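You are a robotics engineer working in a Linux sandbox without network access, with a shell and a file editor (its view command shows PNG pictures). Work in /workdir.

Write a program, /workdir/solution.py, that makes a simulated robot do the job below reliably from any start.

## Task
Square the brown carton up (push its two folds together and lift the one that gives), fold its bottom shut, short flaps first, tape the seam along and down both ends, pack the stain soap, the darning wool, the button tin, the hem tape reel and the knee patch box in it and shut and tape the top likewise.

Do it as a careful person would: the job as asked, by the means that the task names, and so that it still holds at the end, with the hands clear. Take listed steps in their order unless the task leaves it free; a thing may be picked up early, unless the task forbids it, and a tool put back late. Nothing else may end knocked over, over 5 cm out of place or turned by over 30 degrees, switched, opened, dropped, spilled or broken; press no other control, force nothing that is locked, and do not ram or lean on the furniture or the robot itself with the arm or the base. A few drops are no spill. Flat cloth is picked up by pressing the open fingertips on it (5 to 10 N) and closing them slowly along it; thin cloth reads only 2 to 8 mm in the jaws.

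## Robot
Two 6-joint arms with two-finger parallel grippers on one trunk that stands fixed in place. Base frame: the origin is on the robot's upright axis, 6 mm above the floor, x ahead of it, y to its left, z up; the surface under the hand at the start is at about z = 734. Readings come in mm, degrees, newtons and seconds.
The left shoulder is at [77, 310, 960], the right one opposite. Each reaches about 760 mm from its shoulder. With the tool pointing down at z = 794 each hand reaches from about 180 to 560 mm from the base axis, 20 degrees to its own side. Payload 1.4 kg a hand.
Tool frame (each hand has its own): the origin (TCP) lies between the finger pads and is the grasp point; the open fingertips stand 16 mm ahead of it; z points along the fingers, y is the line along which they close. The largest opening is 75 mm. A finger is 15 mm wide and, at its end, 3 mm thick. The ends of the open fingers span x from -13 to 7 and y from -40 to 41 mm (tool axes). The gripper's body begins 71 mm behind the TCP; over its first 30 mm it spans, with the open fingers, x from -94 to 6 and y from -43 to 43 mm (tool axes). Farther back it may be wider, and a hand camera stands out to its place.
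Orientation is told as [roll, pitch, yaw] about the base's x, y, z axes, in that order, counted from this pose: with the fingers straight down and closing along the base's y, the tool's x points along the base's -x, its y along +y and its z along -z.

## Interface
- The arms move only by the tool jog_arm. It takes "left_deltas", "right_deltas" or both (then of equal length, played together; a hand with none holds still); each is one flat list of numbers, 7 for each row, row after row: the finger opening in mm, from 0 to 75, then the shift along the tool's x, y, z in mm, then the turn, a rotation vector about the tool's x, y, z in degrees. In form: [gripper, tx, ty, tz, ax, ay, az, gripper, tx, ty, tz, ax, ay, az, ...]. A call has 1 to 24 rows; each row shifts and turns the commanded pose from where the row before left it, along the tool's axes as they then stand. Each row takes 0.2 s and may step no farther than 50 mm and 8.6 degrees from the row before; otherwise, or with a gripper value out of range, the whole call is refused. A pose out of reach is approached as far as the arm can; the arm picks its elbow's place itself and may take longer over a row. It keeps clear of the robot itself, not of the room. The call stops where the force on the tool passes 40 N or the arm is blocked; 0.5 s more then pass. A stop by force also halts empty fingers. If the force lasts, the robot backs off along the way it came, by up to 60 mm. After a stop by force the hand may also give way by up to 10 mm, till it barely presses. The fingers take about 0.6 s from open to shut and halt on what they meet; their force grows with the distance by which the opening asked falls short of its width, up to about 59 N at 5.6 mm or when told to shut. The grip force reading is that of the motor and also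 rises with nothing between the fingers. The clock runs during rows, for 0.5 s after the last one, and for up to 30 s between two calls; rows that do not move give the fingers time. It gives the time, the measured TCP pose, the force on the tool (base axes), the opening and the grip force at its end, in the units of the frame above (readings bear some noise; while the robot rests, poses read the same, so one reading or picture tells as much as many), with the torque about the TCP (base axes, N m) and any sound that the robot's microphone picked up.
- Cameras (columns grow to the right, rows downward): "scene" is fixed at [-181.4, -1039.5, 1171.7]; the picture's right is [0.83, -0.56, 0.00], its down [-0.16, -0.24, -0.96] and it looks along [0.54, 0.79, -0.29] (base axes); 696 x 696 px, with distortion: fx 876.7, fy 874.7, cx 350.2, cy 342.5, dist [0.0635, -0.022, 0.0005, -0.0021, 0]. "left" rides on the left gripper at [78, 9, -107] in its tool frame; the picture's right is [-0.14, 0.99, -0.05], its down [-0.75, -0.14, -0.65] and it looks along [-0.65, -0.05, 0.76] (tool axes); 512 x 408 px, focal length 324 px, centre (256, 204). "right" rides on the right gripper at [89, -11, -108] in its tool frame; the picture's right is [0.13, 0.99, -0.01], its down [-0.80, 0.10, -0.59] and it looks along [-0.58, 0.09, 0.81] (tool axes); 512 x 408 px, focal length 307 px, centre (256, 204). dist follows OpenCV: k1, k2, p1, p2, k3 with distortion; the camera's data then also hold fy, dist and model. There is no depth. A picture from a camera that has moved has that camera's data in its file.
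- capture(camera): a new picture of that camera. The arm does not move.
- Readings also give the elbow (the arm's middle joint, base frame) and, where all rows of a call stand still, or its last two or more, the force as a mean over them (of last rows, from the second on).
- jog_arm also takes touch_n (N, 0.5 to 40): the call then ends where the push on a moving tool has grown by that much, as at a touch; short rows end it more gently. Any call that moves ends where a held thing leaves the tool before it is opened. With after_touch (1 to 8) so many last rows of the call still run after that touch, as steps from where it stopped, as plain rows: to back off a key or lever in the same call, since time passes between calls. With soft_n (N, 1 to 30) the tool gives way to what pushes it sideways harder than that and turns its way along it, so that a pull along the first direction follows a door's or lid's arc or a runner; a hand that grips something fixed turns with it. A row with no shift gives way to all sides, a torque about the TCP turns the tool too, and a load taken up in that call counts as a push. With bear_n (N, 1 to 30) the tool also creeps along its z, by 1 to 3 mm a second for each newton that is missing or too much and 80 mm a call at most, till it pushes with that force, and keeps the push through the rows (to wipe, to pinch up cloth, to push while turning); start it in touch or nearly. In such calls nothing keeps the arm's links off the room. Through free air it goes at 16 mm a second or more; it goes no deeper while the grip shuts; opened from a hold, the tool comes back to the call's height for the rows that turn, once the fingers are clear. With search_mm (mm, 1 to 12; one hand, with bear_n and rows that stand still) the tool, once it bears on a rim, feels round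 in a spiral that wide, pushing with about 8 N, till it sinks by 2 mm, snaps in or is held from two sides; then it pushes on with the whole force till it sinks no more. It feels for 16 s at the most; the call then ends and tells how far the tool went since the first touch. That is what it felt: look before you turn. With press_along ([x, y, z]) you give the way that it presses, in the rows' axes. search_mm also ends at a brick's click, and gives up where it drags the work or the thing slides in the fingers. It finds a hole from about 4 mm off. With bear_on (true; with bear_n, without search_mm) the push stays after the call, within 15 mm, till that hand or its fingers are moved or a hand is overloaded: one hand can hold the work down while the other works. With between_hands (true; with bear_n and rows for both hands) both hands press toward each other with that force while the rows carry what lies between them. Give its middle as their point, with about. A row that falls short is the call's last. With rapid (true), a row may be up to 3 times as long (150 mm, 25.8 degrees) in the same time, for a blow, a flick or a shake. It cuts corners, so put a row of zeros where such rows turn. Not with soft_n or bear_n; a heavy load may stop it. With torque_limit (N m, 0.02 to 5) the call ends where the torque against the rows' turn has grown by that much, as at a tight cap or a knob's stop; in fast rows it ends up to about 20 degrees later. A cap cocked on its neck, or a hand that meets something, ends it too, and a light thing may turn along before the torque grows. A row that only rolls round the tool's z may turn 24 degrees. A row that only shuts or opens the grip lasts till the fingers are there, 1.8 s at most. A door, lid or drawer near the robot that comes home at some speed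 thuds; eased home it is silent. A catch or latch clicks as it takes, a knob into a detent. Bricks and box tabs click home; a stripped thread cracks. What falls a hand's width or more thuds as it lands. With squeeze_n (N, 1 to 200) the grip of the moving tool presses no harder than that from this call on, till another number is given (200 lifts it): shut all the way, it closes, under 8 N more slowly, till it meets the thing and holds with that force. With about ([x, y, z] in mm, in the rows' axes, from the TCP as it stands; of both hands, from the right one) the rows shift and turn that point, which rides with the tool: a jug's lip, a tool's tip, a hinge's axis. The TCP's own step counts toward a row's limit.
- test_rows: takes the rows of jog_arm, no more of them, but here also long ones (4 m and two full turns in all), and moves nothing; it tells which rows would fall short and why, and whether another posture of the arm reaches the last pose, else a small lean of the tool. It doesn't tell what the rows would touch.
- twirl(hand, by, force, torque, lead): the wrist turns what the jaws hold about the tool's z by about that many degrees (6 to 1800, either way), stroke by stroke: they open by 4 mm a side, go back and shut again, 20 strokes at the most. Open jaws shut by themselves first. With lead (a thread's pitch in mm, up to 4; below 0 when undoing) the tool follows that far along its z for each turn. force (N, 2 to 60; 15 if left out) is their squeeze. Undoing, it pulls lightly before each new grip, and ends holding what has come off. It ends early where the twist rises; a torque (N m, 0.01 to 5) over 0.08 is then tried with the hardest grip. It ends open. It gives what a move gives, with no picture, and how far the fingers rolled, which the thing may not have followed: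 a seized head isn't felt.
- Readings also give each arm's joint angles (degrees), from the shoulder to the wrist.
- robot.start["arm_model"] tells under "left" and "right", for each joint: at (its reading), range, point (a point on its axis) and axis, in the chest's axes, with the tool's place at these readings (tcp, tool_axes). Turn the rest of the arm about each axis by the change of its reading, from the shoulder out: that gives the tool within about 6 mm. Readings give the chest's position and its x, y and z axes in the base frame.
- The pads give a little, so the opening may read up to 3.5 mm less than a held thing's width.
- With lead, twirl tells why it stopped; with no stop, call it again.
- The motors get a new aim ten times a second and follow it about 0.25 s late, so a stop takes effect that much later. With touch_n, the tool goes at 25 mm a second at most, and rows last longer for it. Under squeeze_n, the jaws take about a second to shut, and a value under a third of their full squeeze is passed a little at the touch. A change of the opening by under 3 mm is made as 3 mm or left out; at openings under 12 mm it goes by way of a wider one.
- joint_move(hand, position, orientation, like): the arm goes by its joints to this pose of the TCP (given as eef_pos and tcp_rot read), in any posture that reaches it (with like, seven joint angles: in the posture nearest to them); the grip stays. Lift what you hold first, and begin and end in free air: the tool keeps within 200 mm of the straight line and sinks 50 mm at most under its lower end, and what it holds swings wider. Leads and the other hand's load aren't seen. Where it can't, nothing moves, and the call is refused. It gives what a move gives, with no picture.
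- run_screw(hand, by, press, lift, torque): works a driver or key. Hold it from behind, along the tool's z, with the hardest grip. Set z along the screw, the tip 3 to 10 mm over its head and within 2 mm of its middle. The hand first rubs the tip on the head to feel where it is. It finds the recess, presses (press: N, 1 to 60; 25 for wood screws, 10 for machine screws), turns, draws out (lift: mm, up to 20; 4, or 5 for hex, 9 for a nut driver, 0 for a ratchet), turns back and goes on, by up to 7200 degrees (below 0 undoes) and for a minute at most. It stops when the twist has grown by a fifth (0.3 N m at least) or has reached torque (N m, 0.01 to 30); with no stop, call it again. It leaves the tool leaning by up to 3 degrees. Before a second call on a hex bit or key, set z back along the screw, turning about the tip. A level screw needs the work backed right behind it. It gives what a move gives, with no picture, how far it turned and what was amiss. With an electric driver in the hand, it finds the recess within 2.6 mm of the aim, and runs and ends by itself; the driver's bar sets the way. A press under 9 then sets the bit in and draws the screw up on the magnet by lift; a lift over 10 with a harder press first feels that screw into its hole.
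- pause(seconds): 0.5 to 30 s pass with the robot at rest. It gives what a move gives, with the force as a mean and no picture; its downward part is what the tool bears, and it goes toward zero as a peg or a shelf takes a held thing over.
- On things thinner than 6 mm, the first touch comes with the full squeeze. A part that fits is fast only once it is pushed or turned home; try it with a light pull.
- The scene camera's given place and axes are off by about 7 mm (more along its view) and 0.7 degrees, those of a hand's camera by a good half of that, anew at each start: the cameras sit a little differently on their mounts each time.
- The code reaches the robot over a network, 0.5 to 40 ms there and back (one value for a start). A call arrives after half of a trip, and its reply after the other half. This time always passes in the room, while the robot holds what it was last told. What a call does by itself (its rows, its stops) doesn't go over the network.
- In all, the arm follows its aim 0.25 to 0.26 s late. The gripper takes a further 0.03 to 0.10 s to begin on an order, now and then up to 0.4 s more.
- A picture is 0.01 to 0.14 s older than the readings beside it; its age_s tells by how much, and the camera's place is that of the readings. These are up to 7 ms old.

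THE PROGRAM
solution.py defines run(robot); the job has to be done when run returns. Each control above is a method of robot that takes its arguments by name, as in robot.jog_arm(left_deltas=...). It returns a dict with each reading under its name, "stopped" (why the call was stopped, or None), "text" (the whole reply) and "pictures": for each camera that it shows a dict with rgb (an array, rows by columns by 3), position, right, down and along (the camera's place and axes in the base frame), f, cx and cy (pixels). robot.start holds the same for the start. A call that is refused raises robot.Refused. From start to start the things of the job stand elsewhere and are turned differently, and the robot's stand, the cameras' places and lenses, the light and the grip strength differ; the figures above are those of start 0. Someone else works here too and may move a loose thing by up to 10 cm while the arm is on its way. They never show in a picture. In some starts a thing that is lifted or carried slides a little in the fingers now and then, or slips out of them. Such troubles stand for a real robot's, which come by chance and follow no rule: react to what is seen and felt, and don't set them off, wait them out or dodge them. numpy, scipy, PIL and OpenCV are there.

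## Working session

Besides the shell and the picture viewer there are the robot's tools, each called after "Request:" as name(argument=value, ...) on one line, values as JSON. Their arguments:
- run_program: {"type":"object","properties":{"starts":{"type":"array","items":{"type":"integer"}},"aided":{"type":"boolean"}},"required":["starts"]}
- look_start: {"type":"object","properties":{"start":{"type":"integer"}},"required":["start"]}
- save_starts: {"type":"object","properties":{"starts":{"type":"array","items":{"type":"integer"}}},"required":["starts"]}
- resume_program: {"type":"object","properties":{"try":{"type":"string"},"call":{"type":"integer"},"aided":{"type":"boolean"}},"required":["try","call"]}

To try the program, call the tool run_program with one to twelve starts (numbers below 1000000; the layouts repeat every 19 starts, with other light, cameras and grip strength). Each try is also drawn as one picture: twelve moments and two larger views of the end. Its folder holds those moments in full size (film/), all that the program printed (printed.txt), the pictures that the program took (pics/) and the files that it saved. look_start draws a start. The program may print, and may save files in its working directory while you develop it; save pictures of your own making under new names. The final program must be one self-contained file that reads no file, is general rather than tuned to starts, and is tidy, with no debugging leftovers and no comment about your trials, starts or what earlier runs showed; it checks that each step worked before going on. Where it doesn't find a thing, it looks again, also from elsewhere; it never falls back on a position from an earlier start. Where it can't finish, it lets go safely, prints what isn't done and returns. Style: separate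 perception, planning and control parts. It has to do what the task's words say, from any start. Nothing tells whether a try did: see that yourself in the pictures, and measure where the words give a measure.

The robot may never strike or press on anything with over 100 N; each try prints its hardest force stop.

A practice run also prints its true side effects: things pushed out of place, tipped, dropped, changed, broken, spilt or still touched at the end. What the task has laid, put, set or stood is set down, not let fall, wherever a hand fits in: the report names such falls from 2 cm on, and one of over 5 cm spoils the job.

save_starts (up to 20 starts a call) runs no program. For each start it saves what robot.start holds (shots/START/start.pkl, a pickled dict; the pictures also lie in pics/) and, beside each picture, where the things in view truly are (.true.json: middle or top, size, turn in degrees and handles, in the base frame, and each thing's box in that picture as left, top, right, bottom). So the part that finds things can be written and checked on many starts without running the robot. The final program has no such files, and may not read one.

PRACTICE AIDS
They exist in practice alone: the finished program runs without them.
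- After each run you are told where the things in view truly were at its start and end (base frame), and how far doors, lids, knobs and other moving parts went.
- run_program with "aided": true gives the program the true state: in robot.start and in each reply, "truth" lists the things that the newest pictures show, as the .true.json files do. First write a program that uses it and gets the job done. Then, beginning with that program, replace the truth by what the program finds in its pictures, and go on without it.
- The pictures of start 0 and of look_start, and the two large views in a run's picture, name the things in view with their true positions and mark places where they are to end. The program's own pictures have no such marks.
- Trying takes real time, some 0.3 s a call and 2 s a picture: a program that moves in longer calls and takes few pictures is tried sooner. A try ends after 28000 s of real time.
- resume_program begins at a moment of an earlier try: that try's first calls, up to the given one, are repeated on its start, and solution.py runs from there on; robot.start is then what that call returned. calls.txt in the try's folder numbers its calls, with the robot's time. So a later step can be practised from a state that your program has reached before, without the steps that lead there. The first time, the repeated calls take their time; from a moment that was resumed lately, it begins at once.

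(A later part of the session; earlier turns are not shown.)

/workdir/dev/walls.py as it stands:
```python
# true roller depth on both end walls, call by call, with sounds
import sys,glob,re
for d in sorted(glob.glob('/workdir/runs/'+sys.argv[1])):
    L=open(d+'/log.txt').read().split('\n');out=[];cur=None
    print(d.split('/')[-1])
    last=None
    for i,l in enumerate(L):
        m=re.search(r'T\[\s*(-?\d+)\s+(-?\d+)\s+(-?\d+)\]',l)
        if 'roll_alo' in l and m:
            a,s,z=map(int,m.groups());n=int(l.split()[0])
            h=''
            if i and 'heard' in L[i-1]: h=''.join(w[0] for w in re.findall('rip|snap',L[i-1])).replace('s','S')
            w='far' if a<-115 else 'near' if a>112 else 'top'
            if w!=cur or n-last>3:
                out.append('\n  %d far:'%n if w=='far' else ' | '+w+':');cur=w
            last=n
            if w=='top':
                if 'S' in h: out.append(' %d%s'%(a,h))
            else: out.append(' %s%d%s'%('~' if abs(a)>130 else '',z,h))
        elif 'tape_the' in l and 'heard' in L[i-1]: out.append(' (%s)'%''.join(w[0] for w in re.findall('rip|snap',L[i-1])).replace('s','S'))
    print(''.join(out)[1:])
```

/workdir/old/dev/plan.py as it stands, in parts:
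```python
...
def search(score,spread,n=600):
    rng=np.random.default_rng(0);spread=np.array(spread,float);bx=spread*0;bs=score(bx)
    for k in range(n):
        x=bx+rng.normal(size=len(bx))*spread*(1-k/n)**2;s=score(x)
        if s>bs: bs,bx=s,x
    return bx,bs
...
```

Request:
run_program(starts=[196,197,198,199,200,201,202,203], aided=true)

```text
start 196: the program ran to its end; ended at 1861 s after 888 calls; force stops 0; side effects: none; picture: runs/102_start196/film.png
truly, at the start (base frame, mm): stain soap middle [485.0, 163.0, 769.0], turned 95.0 degrees; brown carton inside top [443.0, -62.0, 828.0], turned -84.0 degrees; darning wool middle [353.0, 201.0, 775.0], turned 70.0 degrees; button tin middle [368.0, 126.0, 769.0], turned 10.0 degrees; hem tape reel middle [458.0, 238.0, 769.0], turned -122.0 degrees; knee patch box middle [535.0, 250.0, 766.0], turned -31.0 degrees; brown carton left bottom flap middle [400.0, -31.0, 757.0], turned to 0.0 degrees (shut 90.0, open 0.0); brown carton front bottom flap middle [399.0, -67.0, 751.0], turned to 0.0 degrees (shut 90.0, open 0.0); brown carton back bottom flap middle [415.0, -216.0, 760.0], turned to 0.0 degrees (shut 90.0, open 0.0); brown carton left wall middle [484.0, -22.0, 757.0], turned to 2.0 degrees (shut 90.0, open 0.0); brown carton right bottom flap middle [422.0, -250.0, 753.0], turned to -0.0 degrees (shut 90.0, open 0.0); brown carton back wall middle [503.0, -206.0, 760.0], turned to 178.0 degrees (shut 90.0, open 0.0); brown carton right wall middle [507.0, -242.0, 753.0], turned to 2.0 degrees (shut 90.0, open 0.0); brown carton left top flap middle [568.0, -14.0, 757.0], turned to 0.0 degrees (shut 90.0, open 0.0); brown carton front top flap middle [576.0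, -48.0, 751.0], turned to 0.0 degrees (shut 90.0, open 0.0); goods board middle [458.0, 196.0, 752.0], turned -65.0 degrees
truly, at the end (base frame, mm): brown carton middle [477.0, -106.0, 801.0], turned 1.0 degrees; brown carton left top flap middle [408.0, -182.0, 848.0], turned to 90.3 degrees (shut 90.0, open 0.0); brown carton back top flap middle [485.0, -222.0, 852.0], turned to 90.3 degrees (shut 90.0, open 0.0); brown carton left wall middle [370.0, -185.0, 801.0], turned to 87.4 degrees (shut 90.0, open 0.0); brown carton back wall middle [486.0, -260.0, 801.0], turned to 92.6 degrees (shut 90.0, open 0.0); brown carton front top flap middle [478.0, -144.0, 852.0], turned to 90.3 degrees (shut 90.0, open 0.0); goods board middle [458.0, 196.0, 752.0], turned -65.0 degrees; brown carton right top flap middle [555.0, -184.0, 848.0], turned to 90.1 degrees (shut 90.0, open 0.0); brown carton back bottom flap middle [485.0, -222.0, 751.0], turned to 90.0 degrees (shut 90.0, open 0.0); red tape gun middle [567.0, -445.0, 778.0], turned 10.0 degrees
truly, parts that move: brown carton left bottom flap turns from 90 (shut) to 0 (open) degrees: 0 at the start, 0 to 152.1 on the way, 89.7 at the end; brown carton front bottom flap turns from 90 (shut) to 0 (open) degrees: 0 at the start, -5.3 to 90.3 on the way, 90 at the end; brown carton back bottom flap turns from 90 (shut) to 0 (open) degrees: 0 at the start, -10.1 to 90.3 on the way, 90 at the end; brown carton left wall turns from 90 (shut) to 0 (open) degrees: 2 at the start, 2 to 135 on the way, 87.4 at the end; brown carton right bottom flap turns from 90 (shut) to 0 (open) degrees: -0 at the start, -0 to 150.6 on the way, 89.7 at the end; brown carton back wall turns from 90 (shut) to 0 (open) degrees: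 178 at the start, 45 to 178 on the way, 92.6 at the end; brown carton right wall turns from 90 (shut) to 0 (open) degrees: 2 at the start, 2 to 135 on the way, 87.4 at the end; brown carton left top flap turns from 90 (shut) to 0 (open) degrees: 0 at the start, 0 to 150.4 on the way, 90.3 at the end
876 The carton is packed and sealed.

start 197: the program ran to its end; ended at 1146 s after 559 calls; force stops 0; side effects: none; picture: runs/102_start197/film.png
truly, at the start (base frame, mm): brown carton middle [497.0, -123.0, 734.0], turned -88.0 degrees; stain soap middle [374.0, 167.0, 752.0], turned 13.0 degrees; brown carton inside top [452.0, -125.0, 810.0], turned -88.0 degrees; darning wool middle [472.0, 114.0, 758.0], turned 96.0 degrees; button tin middle [396.0, 86.0, 751.0], turned 166.0 degrees; hem tape reel middle [459.0, 180.0, 752.0], turned -138.0 degrees; knee patch box middle [573.0, 154.0, 749.0], turned 73.0 degrees; goods board middle [474.0, 135.0, 735.0], turned -74.0 degrees; brown carton left bottom flap middle [411.0, -91.0, 740.0], turned to 0.0 degrees (shut 90.0, open 0.0); brown carton front bottom flap middle [408.0, -126.0, 734.0], turned to 0.0 degrees (shut 90.0, open 0.0); brown carton left wall middle [495.0, -88.0, 740.0], turned to 2.0 degrees (shut 90.0, open 0.0); brown carton back bottom flap middle [413.0, -276.0, 743.0], turned to 0.0 degrees (shut 90.0, open 0.0); brown carton right bottom flap middle [418.0, -311.0, 736.0], turned to -0.0 degrees (shut 90.0, open 0.0); brown carton left top flap middle [580.0, -85.0, 740.0], turned to 0.0 degrees (shut 90.0, open 0.0); brown carton back wall middle [502.0, -273.0, 743.0], turned to 178.0 degrees (shut 90.0, open 0.0); brown carton front top flap middle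 [585.0, -120.0, 734.0], turned to 0.0 degrees (shut 90.0, open 0.0)
truly, at the end (base frame, mm): brown carton middle [468.0, -128.0, 858.0], turned -175.0 degrees; stain soap middle [374.0, 167.0, 752.0], turned 13.0 degrees; brown carton inside top [475.0, -205.0, 903.0], turned -175.0 degrees; darning wool middle [472.0, 114.0, 758.0], turned 96.0 degrees; button tin middle [396.0, 86.0, 751.0], turned 166.0 degrees; hem tape reel middle [459.0, 180.0, 752.0], turned -138.0 degrees; brown carton right bottom flap middle [399.0, -214.0, 904.0], turned to 91.6 degrees (shut 90.0, open 0.0); brown carton right wall middle [361.0, -216.0, 858.0], turned to 87.5 degrees (shut 90.0, open 0.0); brown carton back bottom flap middle [472.0, -244.0, 909.0], turned to 90.3 degrees (shut 90.0, open 0.0); brown carton back wall middle [476.0, -282.0, 858.0], turned to 92.5 degrees (shut 90.0, open 0.0); brown carton front bottom flap middle [472.0, -166.0, 909.0], turned to 90.4 degrees (shut 90.0, open 0.0); brown carton right top flap middle [361.0, -215.0, 773.0], turned to -0.0 degrees (shut 90.0, open 0.0); brown carton left bottom flap middle [545.0, -197.0, 902.0], turned to 94.1 degrees (shut 90.0, open 0.0); brown carton back top flap middle [476.0, -281.0, 770.0], turned to 1.2 degrees (shut 90.0, open 0.0); goods board middle [474.0, 135.0, 735.0], turned -74.0 degrees; brown carton left wall middle [583.0, -195.0, 858.0], turned to 87.5 degrees (shut 90.0, open 0.0)
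truly, parts that move: brown carton left bottom flap turns from 90 (shut) to 0 (open) degrees: 0 at the start, -0.8 to 153.5 on the way, 94.1 at the end; brown carton front bottom flap turns from 90 (shut) to 0 (open) degrees: 0 at the start, -4 to 90.5 on the way, 90.4 at the end; brown carton left wall turns from 90 (shut) to 0 (open) degrees: 2 at the start, 2 to 135 on the way, 87.5 at the end; brown carton back bottom flap turns from 90 (shut) to 0 (open) degrees: 0 at the start, -10.9 to 90.4 on the way, 90.3 at the end; brown carton right bottom flap turns from 90 (shut) to 0 (open) degrees: -0 at the start, -0.3 to 152.8 on the way, 91.6 at the end; brown carton left top flap turns from 90 (shut) to 0 (open) degrees: 0 at the start, 0 to 0 on the way, 0 at the end; brown carton back wall turns from 90 (shut) to 0 (open) degrees: 178 at the start, 45 to 178 on the way, 92.5 at the end; brown carton front top flap turns from 90 (shut) to 0 (open) degrees: 0 at the start, 0 to 2.5 on the way, 0.8 at the end
367 Setback: the tape was not heard to run down the near end and to part there.
462 Setback: a move was cut short (out of reach).
543 Setback: the right arm cannot reach.
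547 Not done: tape the bottom, turn the carton over, pack the goods, fold the top shut, tape the top (the tape does not hold).

start 198: the program ran to its end; ended at 1157 s after 557 calls; force stops 0; side effects: none; picture: runs/102_start198/film.png
truly, at the start (base frame, mm): brown carton middle [526.0, -53.0, 749.0], turned -95.0 degrees; stain soap middle [537.0, 215.0, 768.0], turned 165.0 degrees; brown carton inside top [482.0, -49.0, 826.0], turned -95.0 degrees; darning wool middle [366.0, 217.0, 774.0], turned 38.0 degrees; button tin middle [345.0, 134.0, 767.0], turned 156.0 degrees; hem tape reel middle [439.0, 232.0, 768.0], turned -178.0 degrees; knee patch box middle [473.0, 146.0, 765.0], turned 3.0 degrees; goods board middle [450.0, 188.0, 751.0], turned -80.0 degrees; brown carton front bottom flap middle [438.0, -44.0, 749.0], turned to 0.0 degrees (shut 90.0, open 0.0); brown carton left bottom flap middle [445.0, -10.0, 756.0], turned to 0.0 degrees (shut 90.0, open 0.0); brown carton back bottom flap middle [424.0, -194.0, 759.0], turned to 0.0 degrees (shut 90.0, open 0.0); brown carton right bottom flap middle [424.0, -229.0, 752.0], turned to -0.0 degrees (shut 90.0, open 0.0); brown carton left wall middle [529.0, -18.0, 756.0], turned to 2.0 degrees (shut 90.0, open 0.0); brown carton back wall middle [512.0, -202.0, 759.0], turned to 178.0 degrees (shut 90.0, open 0.0); brown carton right wall middle [509.0, -237.0, 752.0], turned to 2.0 degrees (shut 90.0, open 0.0); brown carton left top flap middle [614.0, -26.0, 756.0], turned to 0.0 degrees (shut 90.0, open 0.0)
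truly, at the end (base frame, mm): brown carton middle [471.0, -114.0, 874.0], turned -173.0 degrees; stain soap middle [537.0, 215.0, 768.0], turned 165.0 degrees; brown carton inside top [480.0, -191.0, 919.0], turned -173.0 degrees; darning wool middle [366.0, 217.0, 774.0], turned 38.0 degrees; button tin middle [345.0, 134.0, 767.0], turned 156.0 degrees; hem tape reel middle [439.0, 232.0, 768.0], turned -178.0 degrees; knee patch box middle [473.0, 146.0, 765.0], turned 3.0 degrees; brown carton right bottom flap middle [404.0, -201.0, 920.0], turned to 90.8 degrees (shut 90.0, open 0.0); brown carton right wall middle [365.0, -204.0, 874.0], turned to 87.5 degrees (shut 90.0, open 0.0); brown carton back bottom flap middle [478.0, -230.0, 925.0], turned to 90.3 degrees (shut 90.0, open 0.0); brown carton back wall middle [482.0, -268.0, 874.0], turned to 92.5 degrees (shut 90.0, open 0.0); brown carton front bottom flap middle [475.0, -152.0, 925.0], turned to 90.3 degrees (shut 90.0, open 0.0); brown carton right top flap middle [365.0, -204.0, 789.0], turned to -0.0 degrees (shut 90.0, open 0.0); brown carton back top flap middle [482.0, -267.0, 785.0], turned to 0.3 degrees (shut 90.0, open 0.0); goods board middle [450.0, 188.0, 751.0], turned -80.0 degrees; brown carton left bottom flap middle [550.0, -181.0, 920.0], turned to 91.6 degrees (shut 90.0, open 0.0)
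truly, parts that move: brown carton front bottom flap turns from 90 (shut) to 0 (open) degrees: 0 at the start, -3.7 to 90.4 on the way, 90.3 at the end; brown carton left bottom flap turns from 90 (shut) to 0 (open) degrees: 0 at the start, 0 to 153.1 on the way, 91.6 at the end; brown carton back bottom flap turns from 90 (shut) to 0 (open) degrees: 0 at the start, -10.2 to 90.4 on the way, 90.3 at the end; brown carton right bottom flap turns from 90 (shut) to 0 (open) degrees: -0 at the start, -0 to 151.2 on the way, 90.8 at the end; brown carton left wall turns from 90 (shut) to 0 (open) degrees: 2 at the start, 2 to 135 on the way, 87.5 at the end; brown carton back wall turns from 90 (shut) to 0 (open) degrees: 178 at the start, 45 to 178 on the way, 92.5 at the end; brown carton right wall turns from 90 (shut) to 0 (open) degrees: 2 at the start, 2 to 135 on the way, 87.5 at the end; brown carton left top flap turns from 90 (shut) to 0 (open) degrees: 0 at the start, 0 to 0 on the way, 0 at the end
362 Setback: the tape was not heard to run down the near end and to part there.
447 Setback: the right arm cannot reach.
541 Setback: the right arm cannot reach.
545 Not done: tape the bottom, turn the carton over, pack the goods, fold the top shut, tape the top (the tape does not hold).

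start 199: the program ran to its end; ended at 2068 s after 975 calls; force stops 0; side effects: none; picture: runs/102_start199/film.png
truly, at the start (base frame, mm): brown carton middle [488.0, -166.0, 740.0], turned -89.0 degrees; stain soap middle [585.0, 63.0, 758.0], turned -68.0 degrees; brown carton inside top [444.0, -167.0, 817.0], turned -89.0 degrees; darning wool middle [485.0, 57.0, 764.0], turned 61.0 degrees; button tin middle [385.0, 93.0, 758.0], turned 161.0 degrees; hem tape reel middle [525.0, 137.0, 758.0], turned 171.0 degrees; knee patch box middle [403.0, 161.0, 755.0], turned 139.0 degrees; brown carton front bottom flap middle [399.0, -168.0, 740.0], turned to 0.0 degrees (shut 90.0, open 0.0); brown carton left bottom flap middle [403.0, -133.0, 747.0], turned to 0.0 degrees (shut 90.0, open 0.0); brown carton back bottom flap middle [403.0, -318.0, 749.0], turned to 0.0 degrees (shut 90.0, open 0.0); brown carton left wall middle [488.0, -131.0, 747.0], turned to 2.0 degrees (shut 90.0, open 0.0); brown carton right bottom flap middle [407.0, -353.0, 743.0], turned to -0.0 degrees (shut 90.0, open 0.0); brown carton back wall middle [492.0, -316.0, 749.0], turned to 178.0 degrees (shut 90.0, open 0.0); goods board middle [491.0, 101.0, 741.0], turned -102.0 degrees; brown carton right wall middle [492.0, -351.0, 743.0], turned to 2.0 degrees (shut 90.0, open 0.0); brown carton left top flap middle [572.0, -129.0, 747.0], turned to 0.0 degrees (shut 90.0, open 0.0)
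truly, at the end (base frame, mm): brown carton middle [474.0, -95.0, 791.0], turned 0.0 degrees; brown carton left top flap middle [403.0, -172.0, 837.0], turned to 90.0 degrees (shut 90.0, open 0.0); brown carton back top flap middle [478.0, -210.0, 841.0], turned to 90.3 degrees (shut 90.0, open 0.0); brown carton left wall middle [364.0, -173.0, 791.0], turned to 89.0 degrees (shut 90.0, open 0.0); brown carton back wall middle [478.0, -248.0, 791.0], turned to 91.0 degrees (shut 90.0, open 0.0); brown carton front top flap middle [475.0, -133.0, 841.0], turned to 90.3 degrees (shut 90.0, open 0.0); red tape gun middle [503.0, -562.0, 767.0], turned 8.0 degrees; brown carton right top flap middle [550.0, -171.0, 837.0], turned to 90.0 degrees (shut 90.0, open 0.0); brown carton back bottom flap middle [478.0, -210.0, 740.0], turned to 90.0 degrees (shut 90.0, open 0.0)
truly, parts that move: brown carton front bottom flap turns from 90 (shut) to 0 (open) degrees: 0 at the start, -3.9 to 90.4 on the way, 90 at the end; brown carton left bottom flap turns from 90 (shut) to 0 (open) degrees: 0 at the start, 0 to 151.4 on the way, 89.7 at the end; brown carton back bottom flap turns from 90 (shut) to 0 (open) degrees: 0 at the start, -14.3 to 90.3 on the way, 90 at the end; brown carton left wall turns from 90 (shut) to 0 (open) degrees: 2 at the start, 2 to 135 on the way, 89 at the end; brown carton right bottom flap turns from 90 (shut) to 0 (open) degrees: -0 at the start, -0.1 to 149.4 on the way, 89.7 at the end; brown carton back wall turns from 90 (shut) to 0 (open) degrees: 178 at the start, 45 to 178 on the way, 91 at the end; brown carton right wall turns from 90 (shut) to 0 (open) degrees: 2 at the start, 2 to 135 on the way, 89 at the end; brown carton left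 top flap turns from 90 (shut) to 0 (open) degrees: 0 at the start, -3.7 to 150.1 on the way, 90 at the end
467 Setback: a move was cut short (stopped in row 7 (right hand): the held thing left the tool; the commanded pose is now the measured one).
532 Setback: a move was cut short (stopped in row 6 (left hand): the held thing left the tool; the commanded pose is now the measured one).
963 The carton is packed and sealed.

start 200: the program ran to its end; ended at 1892 s after 890 calls; force stops 0; side effects: none; picture: runs/102_start200/film.png
truly, at the start (base frame, mm): brown carton middle [525.0, -123.0, 747.0], turned -81.0 degrees; stain soap middle [551.0, 136.0, 765.0], turned 147.0 degrees; brown carton inside top [480.0, -129.0, 823.0], turned -81.0 degrees; darning wool middle [463.0, 81.0, 771.0], turned 104.0 degrees; button tin middle [367.0, 96.0, 764.0], turned -126.0 degrees; hem tape reel middle [470.0, 169.0, 765.0], turned 101.0 degrees; knee patch box middle [354.0, 183.0, 762.0], turned -73.0 degrees; brown carton left bottom flap middle [435.0, -101.0, 753.0], turned to 0.0 degrees (shut 90.0, open 0.0); brown carton front bottom flap middle [437.0, -136.0, 747.0], turned to 0.0 degrees (shut 90.0, open 0.0); brown carton left wall middle [519.0, -88.0, 753.0], turned to 2.0 degrees (shut 90.0, open 0.0); brown carton back bottom flap middle [459.0, -284.0, 756.0], turned to 0.0 degrees (shut 90.0, open 0.0); brown carton right bottom flap middle [468.0, -318.0, 749.0], turned to -0.0 degrees (shut 90.0, open 0.0); goods board middle [457.0, 133.0, 748.0], turned -97.0 degrees; brown carton back wall middle [547.0, -271.0, 756.0], turned to 178.0 degrees (shut 90.0, open 0.0); brown carton left top flap middle [603.0, -75.0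, 753.0], turned to 0.0 degrees (shut 90.0, open 0.0); brown carton front top flap middle [612.0, -109.0, 747.0], turned to 0.0 degrees (shut 90.0, open 0.0)
truly, at the end (base frame, mm): brown carton middle [474.0, -122.0, 797.0], turned -2.0 degrees; brown carton left top flap middle [401.0, -194.0, 844.0], turned to 90.0 degrees (shut 90.0, open 0.0); brown carton back top flap middle [476.0, -237.0, 848.0], turned to 90.3 degrees (shut 90.0, open 0.0); brown carton left wall middle [362.0, -195.0, 797.0], turned to 87.6 degrees (shut 90.0, open 0.0); brown carton back wall middle [474.0, -275.0, 797.0], turned to 92.4 degrees (shut 90.0, open 0.0); brown carton front top flap middle [473.0, -160.0, 848.0], turned to 90.3 degrees (shut 90.0, open 0.0); goods board middle [457.0, 133.0, 748.0], turned -97.0 degrees; brown carton right top flap middle [548.0, -202.0, 844.0], turned to 90.0 degrees (shut 90.0, open 0.0); red tape gun middle [510.0, -534.0, 774.0], turned 1.0 degrees; brown carton back bottom flap middle [476.0, -237.0, 747.0], turned to 90.0 degrees (shut 90.0, open 0.0)
truly, parts that move: brown carton left bottom flap turns from 90 (shut) to 0 (open) degrees: 0 at the start, 0 to 153.1 on the way, 89.7 at the end; brown carton front bottom flap turns from 90 (shut) to 0 (open) degrees: 0 at the start, -3.3 to 90.4 on the way, 90 at the end; brown carton left wall turns from 90 (shut) to 0 (open) degrees: 2 at the start, 2 to 135 on the way, 87.6 at the end; brown carton back bottom flap turns from 90 (shut) to 0 (open) degrees: 0 at the start, -8.9 to 90.4 on the way, 90 at the end; brown carton right bottom flap turns from 90 (shut) to 0 (open) degrees: -0 at the start, -0 to 152.4 on the way, 89.7 at the end; brown carton back wall turns from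 90 (shut) to 0 (open) degrees: 178 at the start, 45 to 178 on the way, 92.4 at the end; brown carton left top flap turns from 90 (shut) to 0 (open) degrees: 0 at the start, 0 to 150.2 on the way, 90 at the end; brown carton front top flap turns from 90 (shut) to 0 (open) degrees: 0 at the start, -1.3 to 90.3 on the way, 90.3 at the end
878 The carton is packed and sealed.

start 201: the program ran to its end; ended at 1115 s after 547 calls; force stops 0; side effects: none; picture: runs/102_start201/film.png
truly, at the start (base frame, mm): stain soap middle [602.0, 121.0, 765.0], turned 18.0 degrees; brown carton inside top [426.0, -155.0, 824.0], turned -97.0 degrees; darning wool middle [381.0, 121.0, 771.0], turned -23.0 degrees; button tin middle [416.0, 40.0, 765.0], turned 132.0 degrees; hem tape reel middle [458.0, 134.0, 765.0], turned -48.0 degrees; knee patch box middle [514.0, 86.0, 762.0], turned 134.0 degrees; brown carton left bottom flap middle [391.0, -115.0, 754.0], turned to 0.0 degrees (shut 90.0, open 0.0); brown carton front bottom flap middle [382.0, -150.0, 747.0], turned to 0.0 degrees (shut 90.0, open 0.0); brown carton back bottom flap middle [364.0, -298.0, 756.0], turned to 0.0 degrees (shut 90.0, open 0.0); brown carton left wall middle [475.0, -126.0, 754.0], turned to 2.0 degrees (shut 90.0, open 0.0); brown carton right bottom flap middle [363.0, -334.0, 750.0], turned to -0.0 degrees (shut 90.0, open 0.0); brown carton back wall middle [452.0, -309.0, 756.0], turned to 178.0 degrees (shut 90.0, open 0.0); brown carton right wall middle [447.0, -344.0, 750.0], turned to 2.0 degrees (shut 90.0, open 0.0); brown carton left top flap middle [559.0, -136.0, 754.0], turned to 0.0 degrees (shut 90.0, open 0.0); brown carton front top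 flap middle [559.0, -172.0, 747.0], turned to 0.0 degrees (shut 90.0, open 0.0); brown carton back top flap middle [540.0, -320.0, 756.0], turned to 0.0 degrees (shut 90.0, open 0.0)
truly, at the end (base frame, mm): brown carton middle [461.0, -126.0, 872.0], turned -175.0 degrees; brown carton inside top [467.0, -203.0, 917.0], turned -175.0 degrees; darning wool middle [381.0, 127.0, 771.0], turned -24.0 degrees; brown carton right bottom flap middle [391.0, -210.0, 918.0], turned to 91.1 degrees (shut 90.0, open 0.0); brown carton back bottom flap middle [464.0, -242.0, 922.0], turned to 90.3 degrees (shut 90.0, open 0.0); brown carton right wall middle [353.0, -212.0, 872.0], turned to 87.5 degrees (shut 90.0, open 0.0); brown carton back wall middle [467.0, -280.0, 872.0], turned to 92.5 degrees (shut 90.0, open 0.0); brown carton front bottom flap middle [464.0, -164.0, 922.0], turned to 90.4 degrees (shut 90.0, open 0.0); brown carton right top flap middle [353.0, -212.0, 787.0], turned to -0.0 degrees (shut 90.0, open 0.0); brown carton left bottom flap middle [537.0, -195.0, 917.0], turned to 92.6 degrees (shut 90.0, open 0.0); brown carton back top flap middle [467.0, -279.0, 783.0], turned to 0.6 degrees (shut 90.0, open 0.0); red tape gun middle [428.0, -577.0, 774.0], turned -5.0 degrees; brown carton left wall middle [576.0, -194.0, 872.0], turned to 87.5 degrees (shut 90.0, open 0.0); goods board middle [486.0, 111.0, 748.0], turned -71.0 degrees; brown carton front top flap middle [461.0, -127.0, 783.0], turned to 1.0 degrees (shut 90.0, open 0.0)
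truly, parts that move: brown carton left bottom flap turns from 90 (shut) to 0 (open) degrees: 0 at the start, 0 to 153.4 on the way, 92.6 at the end; brown carton front bottom flap turns from 90 (shut) to 0 (open) degrees: 0 at the start, -4.9 to 90.4 on the way, 90.4 at the end; brown carton back bottom flap turns from 90 (shut) to 0 (open) degrees: 0 at the start, -9.9 to 90.4 on the way, 90.3 at the end; brown carton left wall turns from 90 (shut) to 0 (open) degrees: 2 at the start, 2 to 135 on the way, 87.5 at the end; brown carton right bottom flap turns from 90 (shut) to 0 (open) degrees: -0 at the start, -0 to 152.1 on the way, 91.1 at the end; brown carton back wall turns from 90 (shut) to 0 (open) degrees: 178 at the start, 45 to 178 on the way, 92.5 at the end; brown carton right wall turns from 90 (shut) to 0 (open) degrees: 2 at the start, 2 to 135 on the way, 87.5 at the end; brown carton left top flap turns from 90 (shut) to 0 (open) degrees: 0 at the start, 0 to 0 on the way, 0 at the end
367 Setback: the tape was not heard to run down the near end and to part there.
449 Setback: the right arm cannot reach.
531 Setback: the right arm cannot reach.
535 Not done: tape the bottom, turn the carton over, pack the goods, fold the top shut, tape the top (the tape does not hold).

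start 202: the program ran to its end; ended at 1108 s after 549 calls; force stops 0; side effects: none; picture: runs/102_start202/film.png
truly, at the start (base frame, mm): stain soap middle [471.0, 104.0, 765.0], turned 63.0 degrees; brown carton inside top [458.0, -116.0, 824.0], turned -72.0 degrees; darning wool middle [544.0, 156.0, 771.0], turned -100.0 degrees; button tin middle [365.0, 136.0, 765.0], turned 44.0 degrees; hem tape reel middle [462.0, 220.0, 765.0], turned -154.0 degrees; knee patch box middle [366.0, 221.0, 762.0], turned -150.0 degrees; brown carton front bottom flap middle [416.0, -130.0, 747.0], turned to 0.0 degrees (shut 90.0, open 0.0); brown carton left bottom flap middle [409.0, -95.0, 753.0], turned to 0.0 degrees (shut 90.0, open 0.0); brown carton back bottom flap middle [462.0, -272.0, 756.0], turned to 0.0 degrees (shut 90.0, open 0.0); brown carton left wall middle [490.0, -69.0, 753.0], turned to 2.0 degrees (shut 90.0, open 0.0); brown carton right bottom flap middle [476.0, -305.0, 749.0], turned to -0.0 degrees (shut 90.0, open 0.0); brown carton back wall middle [547.0, -245.0, 756.0], turned to 178.0 degrees (shut 90.0, open 0.0); brown carton right wall middle [557.0, -279.0, 749.0], turned to 2.0 degrees (shut 90.0, open 0.0); brown carton left top flap middle [571.0, -43.0, 753.0], turned to 0.0 degrees (shut 90.0, open 0.0); brown carton front top flap middle [585.0, -75.0, 747.0], turned to 0.0 degrees (shut 90.0, open 0.0); brown carton back top flap middle [631.0, -218.0, 756.0], turned to 0.0 degrees (shut 90.0, open 0.0)
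truly, at the end (base frame, mm): brown carton middle [474.0, -115.0, 872.0], turned -170.0 degrees; brown carton inside top [487.0, -191.0, 916.0], turned -170.0 degrees; button tin middle [364.0, 138.0, 765.0], turned 46.0 degrees; knee patch box middle [363.0, 223.0, 762.0], turned -148.0 degrees; brown carton right bottom flap middle [411.0, -205.0, 918.0], turned to 90.2 degrees (shut 90.0, open 0.0); brown carton right wall middle [373.0, -210.0, 872.0], turned to 87.7 degrees (shut 90.0, open 0.0); brown carton back bottom flap middle [487.0, -230.0, 922.0], turned to 90.3 degrees (shut 90.0, open 0.0); brown carton back wall middle [494.0, -267.0, 872.0], turned to 92.3 degrees (shut 90.0, open 0.0); brown carton front bottom flap middle [480.0, -152.0, 922.0], turned to 90.3 degrees (shut 90.0, open 0.0); brown carton right top flap middle [373.0, -210.0, 787.0], turned to -0.0 degrees (shut 90.0, open 0.0); brown carton back top flap middle [494.0, -267.0, 783.0], turned to 0.8 degrees (shut 90.0, open 0.0); brown carton left bottom flap middle [556.0, -177.0, 918.0], turned to 90.3 degrees (shut 90.0, open 0.0); goods board middle [459.0, 161.0, 748.0], turned -98.0 degrees; red tape gun middle [500.0, -540.0, 774.0], turned 17.0 degrees; brown carton left wall middle [594.0, -172.0, 872.0], turned to 87.7 degrees (shut 90.0, open 0.0); brown carton front top flap middle [474.0, -116.0, 783.0], turned to 1.4 degrees (shut 90.0, open 0.0)
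truly, parts that move: brown carton front bottom flap turns from 90 (shut) to 0 (open) degrees: 0 at the start, -2.6 to 90.4 on the way, 90.3 at the end; brown carton left bottom flap turns from 90 (shut) to 0 (open) degrees: 0 at the start, 0 to 150.7 on the way, 90.3 at the end; brown carton back bottom flap turns from 90 (shut) to 0 (open) degrees: 0 at the start, -10.7 to 90.3 on the way, 90.3 at the end; brown carton left wall turns from 90 (shut) to 0 (open) degrees: 2 at the start, 2 to 135 on the way, 87.7 at the end; brown carton right bottom flap turns from 90 (shut) to 0 (open) degrees: -0 at the start, -0 to 149.3 on the way, 90.2 at the end; brown carton back wall turns from 90 (shut) to 0 (open) degrees: 178 at the start, 45 to 178 on the way, 92.3 at the end; brown carton right wall turns from 90 (shut) to 0 (open) degrees: 2 at the start, 2 to 135 on the way, 87.7 at the end; brown carton left top flap turns from 90 (shut) to 0 (open) degrees: 0 at the start, 0 to 0.8 on the way, 0.7 at the end
371 Setback: the tape was not heard to run down the near end and to part there.
452 Setback: the right arm cannot reach.
533 Setback: the right arm cannot reach.
537 Not done: tape the bottom, turn the carton over, pack the goods, fold the top shut, tape the top (the tape does not hold).

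start 203: the program ran to its end; ended at 816 s after 389 calls; force stops 0; side effects: none; picture: runs/102_start203/film.png
truly, at the start (base frame, mm): brown carton middle [501.0, -140.0, 738.0], turned -72.0 degrees; stain soap middle [518.0, 117.0, 756.0], turned 118.0 degrees; brown carton inside top [458.0, -154.0, 814.0], turned -72.0 degrees; darning wool middle [416.0, 173.0, 762.0], turned -49.0 degrees; button tin middle [398.0, 89.0, 755.0], turned 53.0 degrees; hem tape reel middle [505.0, 210.0, 756.0], turned -48.0 degrees; knee patch box middle [599.0, 148.0, 753.0], turned 113.0 degrees; brown carton left bottom flap middle [409.0, -132.0, 744.0], turned to 0.0 degrees (shut 90.0, open 0.0); brown carton front bottom flap middle [416.0, -167.0, 738.0], turned to 0.0 degrees (shut 90.0, open 0.0); brown carton left wall middle [490.0, -107.0, 744.0], turned to 2.0 degrees (shut 90.0, open 0.0); goods board middle [512.0, 144.0, 739.0], turned -86.0 degrees; brown carton back bottom flap middle [462.0, -310.0, 747.0], turned to 0.0 degrees (shut 90.0, open 0.0); brown carton right bottom flap middle [476.0, -342.0, 740.0], turned to -0.0 degrees (shut 90.0, open 0.0); brown carton back wall middle [546.0, -283.0, 747.0], turned to 178.0 degrees (shut 90.0, open 0.0); brown carton left top flap middle [571.0, -81.0, 744.0], turned to 0.0 degrees (shut 90.0, open 0.0); brown carton front top flap middle [585.0, -113.0, 738.0], turned to 0.0 degrees (shut 90.0, open 0.0)
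truly, at the end (base frame, mm): brown carton middle [470.0, -100.0, 862.0], turned -169.0 degrees; brown carton inside top [485.0, -175.0, 907.0], turned -169.0 degrees; darning wool middle [416.0, 173.0, 762.0], turned -49.0 degrees; button tin middle [398.0, 89.0, 755.0], turned 53.0 degrees; hem tape reel middle [505.0, 210.0, 756.0], turned -48.0 degrees; brown carton right bottom flap middle [410.0, -192.0, 908.0], turned to 91.6 degrees (shut 90.0, open 0.0); brown carton right wall middle [373.0, -198.0, 862.0], turned to 87.6 degrees (shut 90.0, open 0.0); brown carton back bottom flap middle [487.0, -214.0, 913.0], turned to 90.3 degrees (shut 90.0, open 0.0); brown carton back wall middle [494.0, -252.0, 862.0], turned to 92.4 degrees (shut 90.0, open 0.0); brown carton front bottom flap middle [478.0, -138.0, 913.0], turned to 90.4 degrees (shut 90.0, open 0.0); brown carton right top flap middle [373.0, -198.0, 778.0], turned to -0.0 degrees (shut 90.0, open 0.0); brown carton back top flap middle [494.0, -252.0, 774.0], turned to 0.4 degrees (shut 90.0, open 0.0); brown carton left bottom flap middle [554.0, -160.0, 907.0], turned to 92.7 degrees (shut 90.0, open 0.0); red tape gun middle [525.0, -521.0, 765.0], turned 4.0 degrees; goods board middle [512.0, 144.0, 739.0], turned -86.0 degrees; brown carton left wall middle [592.0, -154.0, 862.0], turned to 87.6 degrees (shut 90.0, open 0.0)
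truly, parts that move: brown carton left bottom flap turns from 90 (shut) to 0 (open) degrees: 0 at the start, -1.7 to 152.2 on the way, 92.7 at the end; brown carton front bottom flap turns from 90 (shut) to 0 (open) degrees: 0 at the start, -2.5 to 90.5 on the way, 90.4 at the end; brown carton left wall turns from 90 (shut) to 0 (open) degrees: 2 at the start, 2 to 135 on the way, 87.6 at the end; brown carton back bottom flap turns from 90 (shut) to 0 (open) degrees: 0 at the start, -14.6 to 90.4 on the way, 90.3 at the end; brown carton right bottom flap turns from 90 (shut) to 0 (open) degrees: -0 at the start, -0.1 to 152.8 on the way, 91.6 at the end; brown carton back wall turns from 90 (shut) to 0 (open) degrees: 178 at the start, 45 to 178 on the way, 92.4 at the end; brown carton left top flap turns from 90 (shut) to 0 (open) degrees: 0 at the start, 0 to 0.1 on the way, 0.1 at the end; brown carton front top flap turns from 90 (shut) to 0 (open) degrees: 0 at the start, -0.6 to 2.6 on the way, 1.5 at the end
371 Setback: the right arm cannot reach.
373 Setback: the right arm cannot reach.
375 Setback: the right arm cannot reach.
377 Not done: turn the carton over, pack the goods, fold the top shut, tape the top (could not turn the carton over).
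```

```bash
cd /workdir && python3 dev/walls.py '102_*' | cut -c1-220; dev/tl 102_start197 | head -64 | tail -50 | cut -c1-110
```

```text
102_start196
  305 far: ~-56 -56 -58 -59 -22r -31 -30 -12r -2 20 | top: | top: | near: 4 ~-16 ~-25 -25r -23 -42 -58r -67 -66S ~-54 ~2 | top:
  814 far: ~-57 -60 -60 -59r -24Sr -22 -19r -18 6 23 | top: | top: | near: 10 7 ~-3 ~-12 -16r -18 -27r -44r -56Sr -61S ~-60 ~7 | top:
102_start197
  308 far: ~-57 -55 -55 -55 -14r -26r -20r -8 10 20 | top: | top: | near: ~-2 ~-8 ~-12 -14 -13r -30 -49 -57 -60 -60S ~-63 ~5 | top:
  403 far: ~-59 ~-60 -60 -56 -36r -19r -13 -13 9 23 | top: | top: | near: 11 8 ~-10 ~-15 -10r -10 -29 -39r -51 -57 -56S ~-55 ~7 ~-1
  497 far: ~-59 ~-55 ~-56 -51 -25r -25 -18r -11 -4 26 | top: | top:
102_start198
  304 far: ~-70 -70 -65 -50r -23 -22 -9r -21r 0r 23 | top: | top: | near: 12 ~1 ~-8 ~-16 -18 -17r -30 -47 -60 -65S ~-55 ~8 | top:
  400 far: ~-63 ~-57 -54 -50 -33r -23 -22 -12r 10 23 | top: | top:
  485 far: ~-56 ~-66 ~-60 -39r -33 -25 -22 | top:
  495 far: 13 18 | top: | top: | near: -6 -10 ~-23 -14 -20r -33r -50r -60 -67S ~-63 ~-63
102_start199
  320 far: ~-47 -48 -49r -40r -27 -26 -15r -7 ~13 26 | top: | top: | near: ~-2 ~-11 ~-16 -8r -6 | top: | near: ~-1S 51
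  901 far: ~-52 -55 -55r -50Sr -18 -10 -24r -10r 7 30 | top: | top: | near: -1 7 9 ~-6 ~-12 -9r -11 -23r -44r -52 -54SrS ~-54 ~11 | top:
102_start200
  305 far: ~-51 -46 -54r -54 -23r -23 -17r -8 9 28 | top: | top: | near: 1 5 ~-3 ~-15 -12 -10r -25 -44 -55r -59S ~-56 ~13 57
  816 far: ~-46 -52 -53r -43Sr -22r -16 -16 -6 ~13 29 | top: | top: | near: 2 7 ~-6 ~-13 -12r -13 -26r -41r -53 -58SrS ~-52 ~10 | top:
102_start201
  309 far: ~-48 -49 -49r -42 -40r -13 -17 -10 7 29 | top: | top: | near: ~-1 ~-7 ~-12 -9r -10 -30 -44 -54 -58S ~-58 ~11 | top:
  402 far: ~-44 -51 -57 -50 -23r -22 -20 -9r 15r 29 | top: | top: | near: 10 10
  484 far: ~-58 -60 ~-60 -56 -23r -30 -30 -21 (r) 13 19 | top: | top: | near: 7 7
102_start202
  313 far: -48 -49 -49 -51r -39r -16 -17 -12 ~7 24 | top: | top: | near: 11 ~-9 ~-17 -21r -18 -31 -51 -56 -60S ~-51 ~10 | top:
  406 far: ~-54 ~-49 ~-48 ~-48 ~-44 -34 -23r -16 6 25 | top: (r) | top:
  487 far: ~-50 ~-46 ~-45 ~-44 -32 -31 -18r -9 10 35 | top: | top:
102_start203
  310 far: ~-65 -67 -68 -58 -45r -32 -28 -24 ~0 15 | top: | top: | near: 5 ~-12 ~-23 -22r -26 -36 -46 -59r -67S ~-64 ~-1 | top:
322 m[-6 -1 -4] F[0 0 -6]  T[-95 -8 12] lean 32 yaw 1 roll -2 
323 m[5 -1 -1] F[-2 0 -7]  T[-77 -7 12] lean 32 yaw 1 roll -2 rip']
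324 m[7 -2 0] F[-2 0 -7]  T[-62 -9 12] lean 33 yaw 1 roll -2 rip']
325 m[7 -2 0] F[1 0 -7]  T[-62 -9 12] lean 33 yaw 1 roll -2 
326 tape_the:144 L[463 -198 920] m[-5 4 -13] F[1 0 -7] g20 
327 tape_the:145 L[449 -179 929] m[-5 1 -6] F[-1 0 -1] g20 
328 tape_the:146 L[500 -137 922] m[0 0 3] F[-1 2 1] g0 
329 tape_the:147 L[504 -141 918] m[-4 4 -11] F[0 0 -1] g0 
330 tape_the:148 L[504 -142 920] m[-4 5 -13] F[0 0 -20] g0 
331 m[0 -2 0] F[-2 0 -6]  T[-55 -10 11] lean 36 yaw 1 roll -2 rip']
332 m[1 1 -1] F[-2 0 -7]  T[-30 -5 12] lean 38 yaw 1 roll -1 rip']
333 m[1 0 1] F[-2 0 -6]  T[1 -6 11] lean 40 yaw 1 roll -1 rip']
334 m[-1 5 0] F[-2 1 -7]  T[28 -4 12] lean 44 yaw 1 roll -1 rip']
335 m[4 -3 -1] F[-1 2 -8]  T[59 -12 12] lean 45 yaw -1 roll -2 rip']
336 m[3 -3 0] F[-1 1 -8]  T[76 -11 12] lean 47 yaw -0 roll -2 rip']
337 m[1 -1 1] F[-1 1 -8]  T[86 -10 12] lean 48 yaw -0 roll -2 
338 m[2 -1 0] F[-1 1 -7]  T[95 -11 11] lean 48 yaw -0 roll -2 rip']
339 m[0 -1 1] F[-4 -1 -5]  T[98 -12 11] lean 49 yaw -1 roll -2 
340 m[1 0 1] F[-3 0 -6]  T[105 -10 12] lean 49 yaw -0 roll -2 
341 m[3 0 -2] F[-1 2 -2]  T[107 -8 12] lean 50 yaw -1 roll -2 
342 m[18 -8 10] F[-1 0 3]  T[139 -17 -2] lean 46 yaw -2 roll -3 
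343 m[12 -3 10] F[-2 -2 4]  T[143 -13 -8] lean 47 yaw -1 roll -3 
344 m[5 2 4] F[2 2 0]  T[138 -8 -12] lean 49 yaw -0 roll -2 
345 C[461 -192 858] y179 m[2 -1 1] F[1 -2 5]  T[125 -10 -14] lean 51 yaw -0 roll -2 
346 C[468 -200 858] y-177 m[-7 4 -4] F[2 -3 7]  T[124 -23 -13] lean 51 yaw 3 roll -1 rip']
347 m[-7 7 1] F[1 -2 5]  T[124 -20 -30] lean 51 yaw 4 roll -0 
348 m[-7 11 4] F[1 -1 5]  T[126 -14 -49] lean 49 yaw 4 roll 1 
349 m[-7 9 3] F[0 -2 6]  T[124 -16 -57] lean 49 yaw 4 roll 1 
350 m[-8 8 1] F[4 1 3]  T[125 -18 -60] lean 43 yaw 3 roll 1 
351 C[468 -198 858] y-177 m[-7 4 -1] F[6 1 1]  T[129 -21 -60] lean 35 yaw 2 roll 0 snap']
352 C[468 -199 858] y-177 m[-4 6 2] F[0 1 4]  T[148 -23 -63] lean 34 yaw 4 roll -1 
353 m[4 -3 -1] F[0 1 3]  T[159 -32 5] lean 41 yaw 2 roll -2 
354 m[4 -4 4] F[0 0 4]  T[110 -27 52] lean 41 yaw 4 roll -2 
MARK 371 tape_the_seam sim 762 real 917 tapewas
403 m[5 -2 5] F[1 0 4]  T[-131 -7 -59] lean 18 yaw 3 roll -1 
404 m[-5 -1 6] F[-1 0 5]  T[-131 -8 -60] lean 19 yaw 3 roll -1 
405 m[-3 -2 7] F[-6 -1 5]  T[-130 -8 -60] lean 18 yaw 3 roll -1 
406 tape_the:123 L[468 -206 919] m[-3 5 -13] F[3 -1 -22] g19 
407 m[1 0 9] F[-6 -1 7]  T[-129 -7 -56] lean 18 yaw 5 roll -1 
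408 m[2 0 -6] F[-6 -1 8]  T[-126 -7 -36] lean 19 yaw 3 roll -1 rip']
409 m[1 -2 -15] F[-5 0 6]  T[-127 -8 -19] lean 21 yaw 3 roll -1 rip']
410 m[0 -2 -11] F[-5 0 5]  T[-126 -8 -13] lean 21 yaw 3 roll -1 
411 m[1 -1 -2] F[-5 1 4]  T[-126 -8 -13] lean 22 yaw 4 roll -1 
412 tape_the:126 L[468 -206 918] m[-3 5 -12] F[1 -1 -22] g19 
413 m[-2 -3 -8] F[1 1 4]  T[-129 -9 9] lean 25 yaw 3 roll -1 
414 m[2 -4 -3] F[1 1 3]  T[-119 -13 23] lean 27 yaw 3 roll -2 
415 m[2 -5 -1] F[0 0 4]  T[-105 -11 22] lean 29 yaw 2 roll -1 
416 m[-1 -4 -5] F[0 0 0]  T[-95 -9 12] lean 32 yaw 3 roll -1 
417 m[-5 -2 -5] F[0 -1 -5]  T[-94 -8 11] lean 32 yaw 3 roll -1 rip']
418 m[9 -1 -2] F[-2 0 -7]  T[-75 -8 12] lean 32 yaw 3 roll -1 rip']
```

```bash
cd /workdir && cat > dev/sides.py <<'EOF'
# true side offset of the roller (and the part that the readings show) at landmarks; carton motion at near wall
import sys,glob,re,numpy as np
R=[]
for d in sorted(glob.glob('/workdir/runs/'+sys.argv[1])):
    L=open(d+'/log.txt').read().split('\n');P=[];last=-99;C=None
    for i,l in enumerate(L):
        c=re.search(r'^\d+ \S+ C\[(-?\d+) (-?\d+) (-?\d+)\] y(-?\d+) t(\d+)',l)
        if c: C=np.array(c.groups(),int)
        m=re.search(r'm\[(\S+) (\S+) (\S+)\].*T\[\s*(-?\d+)\s+(-?\d+)\s+(-?\d+)\] lean (\S+) yaw (\S+)',l)
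        if 'roll_alo' in l and m:
            n=int(l.split()[0]);v=list(map(int,m.groups()))
            if n-last>12: P.append([])
            last=n;P[-1].append([n,*v,'rip' in L[i-1] and 'heard' in L[i-1],*C])
    for p in P:
        p=np.array(p);far=p[(p[:,4]<-122)&(p[:,4]>-130)&(p[:,6]<-8)];top=p[(abs(p[:,4])<108)&(p[:,6]<14)];near=p[(p[:,4]>120)&(p[:,4]<129)&(p[:,6]<-5)]
        f=lambda a:'%d..%d(m%.0f)'%(a[:,5].min(),a[:,5].max(),a[:,2].mean()) if len(a) else '-'
        mv=lambda a,b:'[%d %d y%d]'%(b[10]-a[10],b[11]-a[11],(b[13]-a[13]+90)%180-90)
        print(d[-3:],p[0,0],'far',f(far),'top',f(top),mv(p[0],top[-1]) if len(top) else '','near',' '.join('%d%s'%(r[5],'r'*r[9]) for r in near),'m',*near[:,2],mv(top[-1],near[-1]) if len(near) else '')
EOF
python3 dev/sides.py '10[12]_*' | grep -v 'near  m'
```

```text
172 315 far -1..0(m-1) top -5..0(m-2) [0 -1 y0] near 2 -2r -3 -4r -6 -9 m 5 7 4 3 1 0 [2 -2 y2]
178 322 far 3..4(m0) top -5..1(m-1) [0 0 y0] near 6 8r 6 4 6r 2 m 6 6 6 4 6 7 [2 -2 y1]
182 320 far -1..2(m-0) top -3..0(m-2) [-2 0 y1] near 5 4r 2r -3 -4 -6 m 7 10 7 4 3 0 [1 -2 y1]
182 949 far -4..-3(m-3) top -7..1(m-2) [0 0 y0] near 4r 4 7r 7r m 8 8 9 10 [0 0 y0]
185 341 far -2..-1(m0) top -7..0(m-2) [0 0 y0] near -1 -1r -1 -1r 0 -7 m 1 2 2 2 2 4 [3 -4 y2]
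186 318 far -5..-3(m-3) top -4..-1(m-2) [0 0 y0] near 0 -2r -2r -2r -4 -3 m 2 5 4 3 2 3 [1 -1 y0]
190 310 far -7..-7(m-4) top -6..-3(m-1) [0 -1 y0] near 1 1r -5 -6r -11 -12 m 6 8 9 6 2 0 [4 -3 y2]
193 312 far -7..-5(m-1) top -11..-5(m-1) [-21 0 y1] near -4 -9r -9 -12r -10 -12 m 0 3 3 0 2 0 [7 -3 y3]
195 327 far -8..-7(m-2) top -10..-4(m-2) [0 0 y0] near 0 -1r -5 -5r -7 -10 m 4 5 6 6 4 4 [3 -4 y2]
195 1001 far -4..-2(m-1) top -7..-1(m-2) [-1 0 y0] near 1 1r 0 -1 2r m 0 2 1 -1 1 [0 0 y0]
196 305 far -7..-3(m-2) top -11..-2(m-2) [0 0 y0] near -4r -14 -9 -4r -7 -9 m -5 -3 4 6 5 2 [3 -5 y3]
196 814 far -9..-7(m-2) top -8..-5(m-1) [-1 0 y0] near -4r -6 -6r 2r 5r 4 m -4 -5 -4 3 7 6 [0 0 y0]
197 308 far -12..-5(m-4) top -12..-4(m-1) [0 0 y-1] near -10 -23r -20 -14 -16 -18 m -1 4 7 11 9 8 [7 -8 y5]
197 403 far -8..-7(m-1) top -10..-5(m0) [0 0 y0] near -9r -18 -17 -14r -13 -13 -14 m -2 -1 1 3 4 2 0 [4 -2 y2]
198 304 far -4..-1(m0) top -9..-3(m-1) [-12 0 y0] near 1 -13r -16 -13 -15 -18 m 0 2 4 7 6 4 [9 -8 y5]
198 485 far -2..3(m3) top -18..-1(m-2) [0 0 y1] near 16 -1 0r 2r 4r 5 4 m 15 -6 -8 -3 -1 2 4 [2 -1 y0]
199 320 far 3..4(m-0) top -33..4(m3) [15 -12 y8] near 2r -21 m -1 2 [-5 1 y-2]
199 901 far -4..-2(m-3) top -6..-2(m-2) [0 0 y0] near -1r -3 0r 4r 3 2r m -1 0 0 4 4 2 [0 0 y0]
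200 305 far -4..-1(m-1) top -6..0(m-2) [-4 0 y0] near -1 -21r -21 -15 -16r -19 m 1 4 5 10 8 6 [10 -10 y6]
200 816 far -8..1(m-2) top -6..-1(m-2) [0 0 y0] near 0r -1 -2r 3r 7 5r m 0 -1 -1 4 6 5 [0 0 y0]
201 309 far -3..-2(m-0) top -7..0(m-2) [-1 0 y0] near -5r -24 -23 -19 -18 -18 m 0 6 8 11 12 11 [11 -11 y6]
202 313 far -9..-1(m-3) top -11..3(m-2) [-16 -1 y1] near -2r -28 -28 -22 -23 -25 m -2 1 2 5 4 5 [16 -11 y8]
203 310 far -5..0(m-1) top -15..-3(m-1) [-8 -1 y1] near -2r -14 -14 -15 -15r -18 m -3 -1 0 1 2 -1 [8 -5 y4]
```

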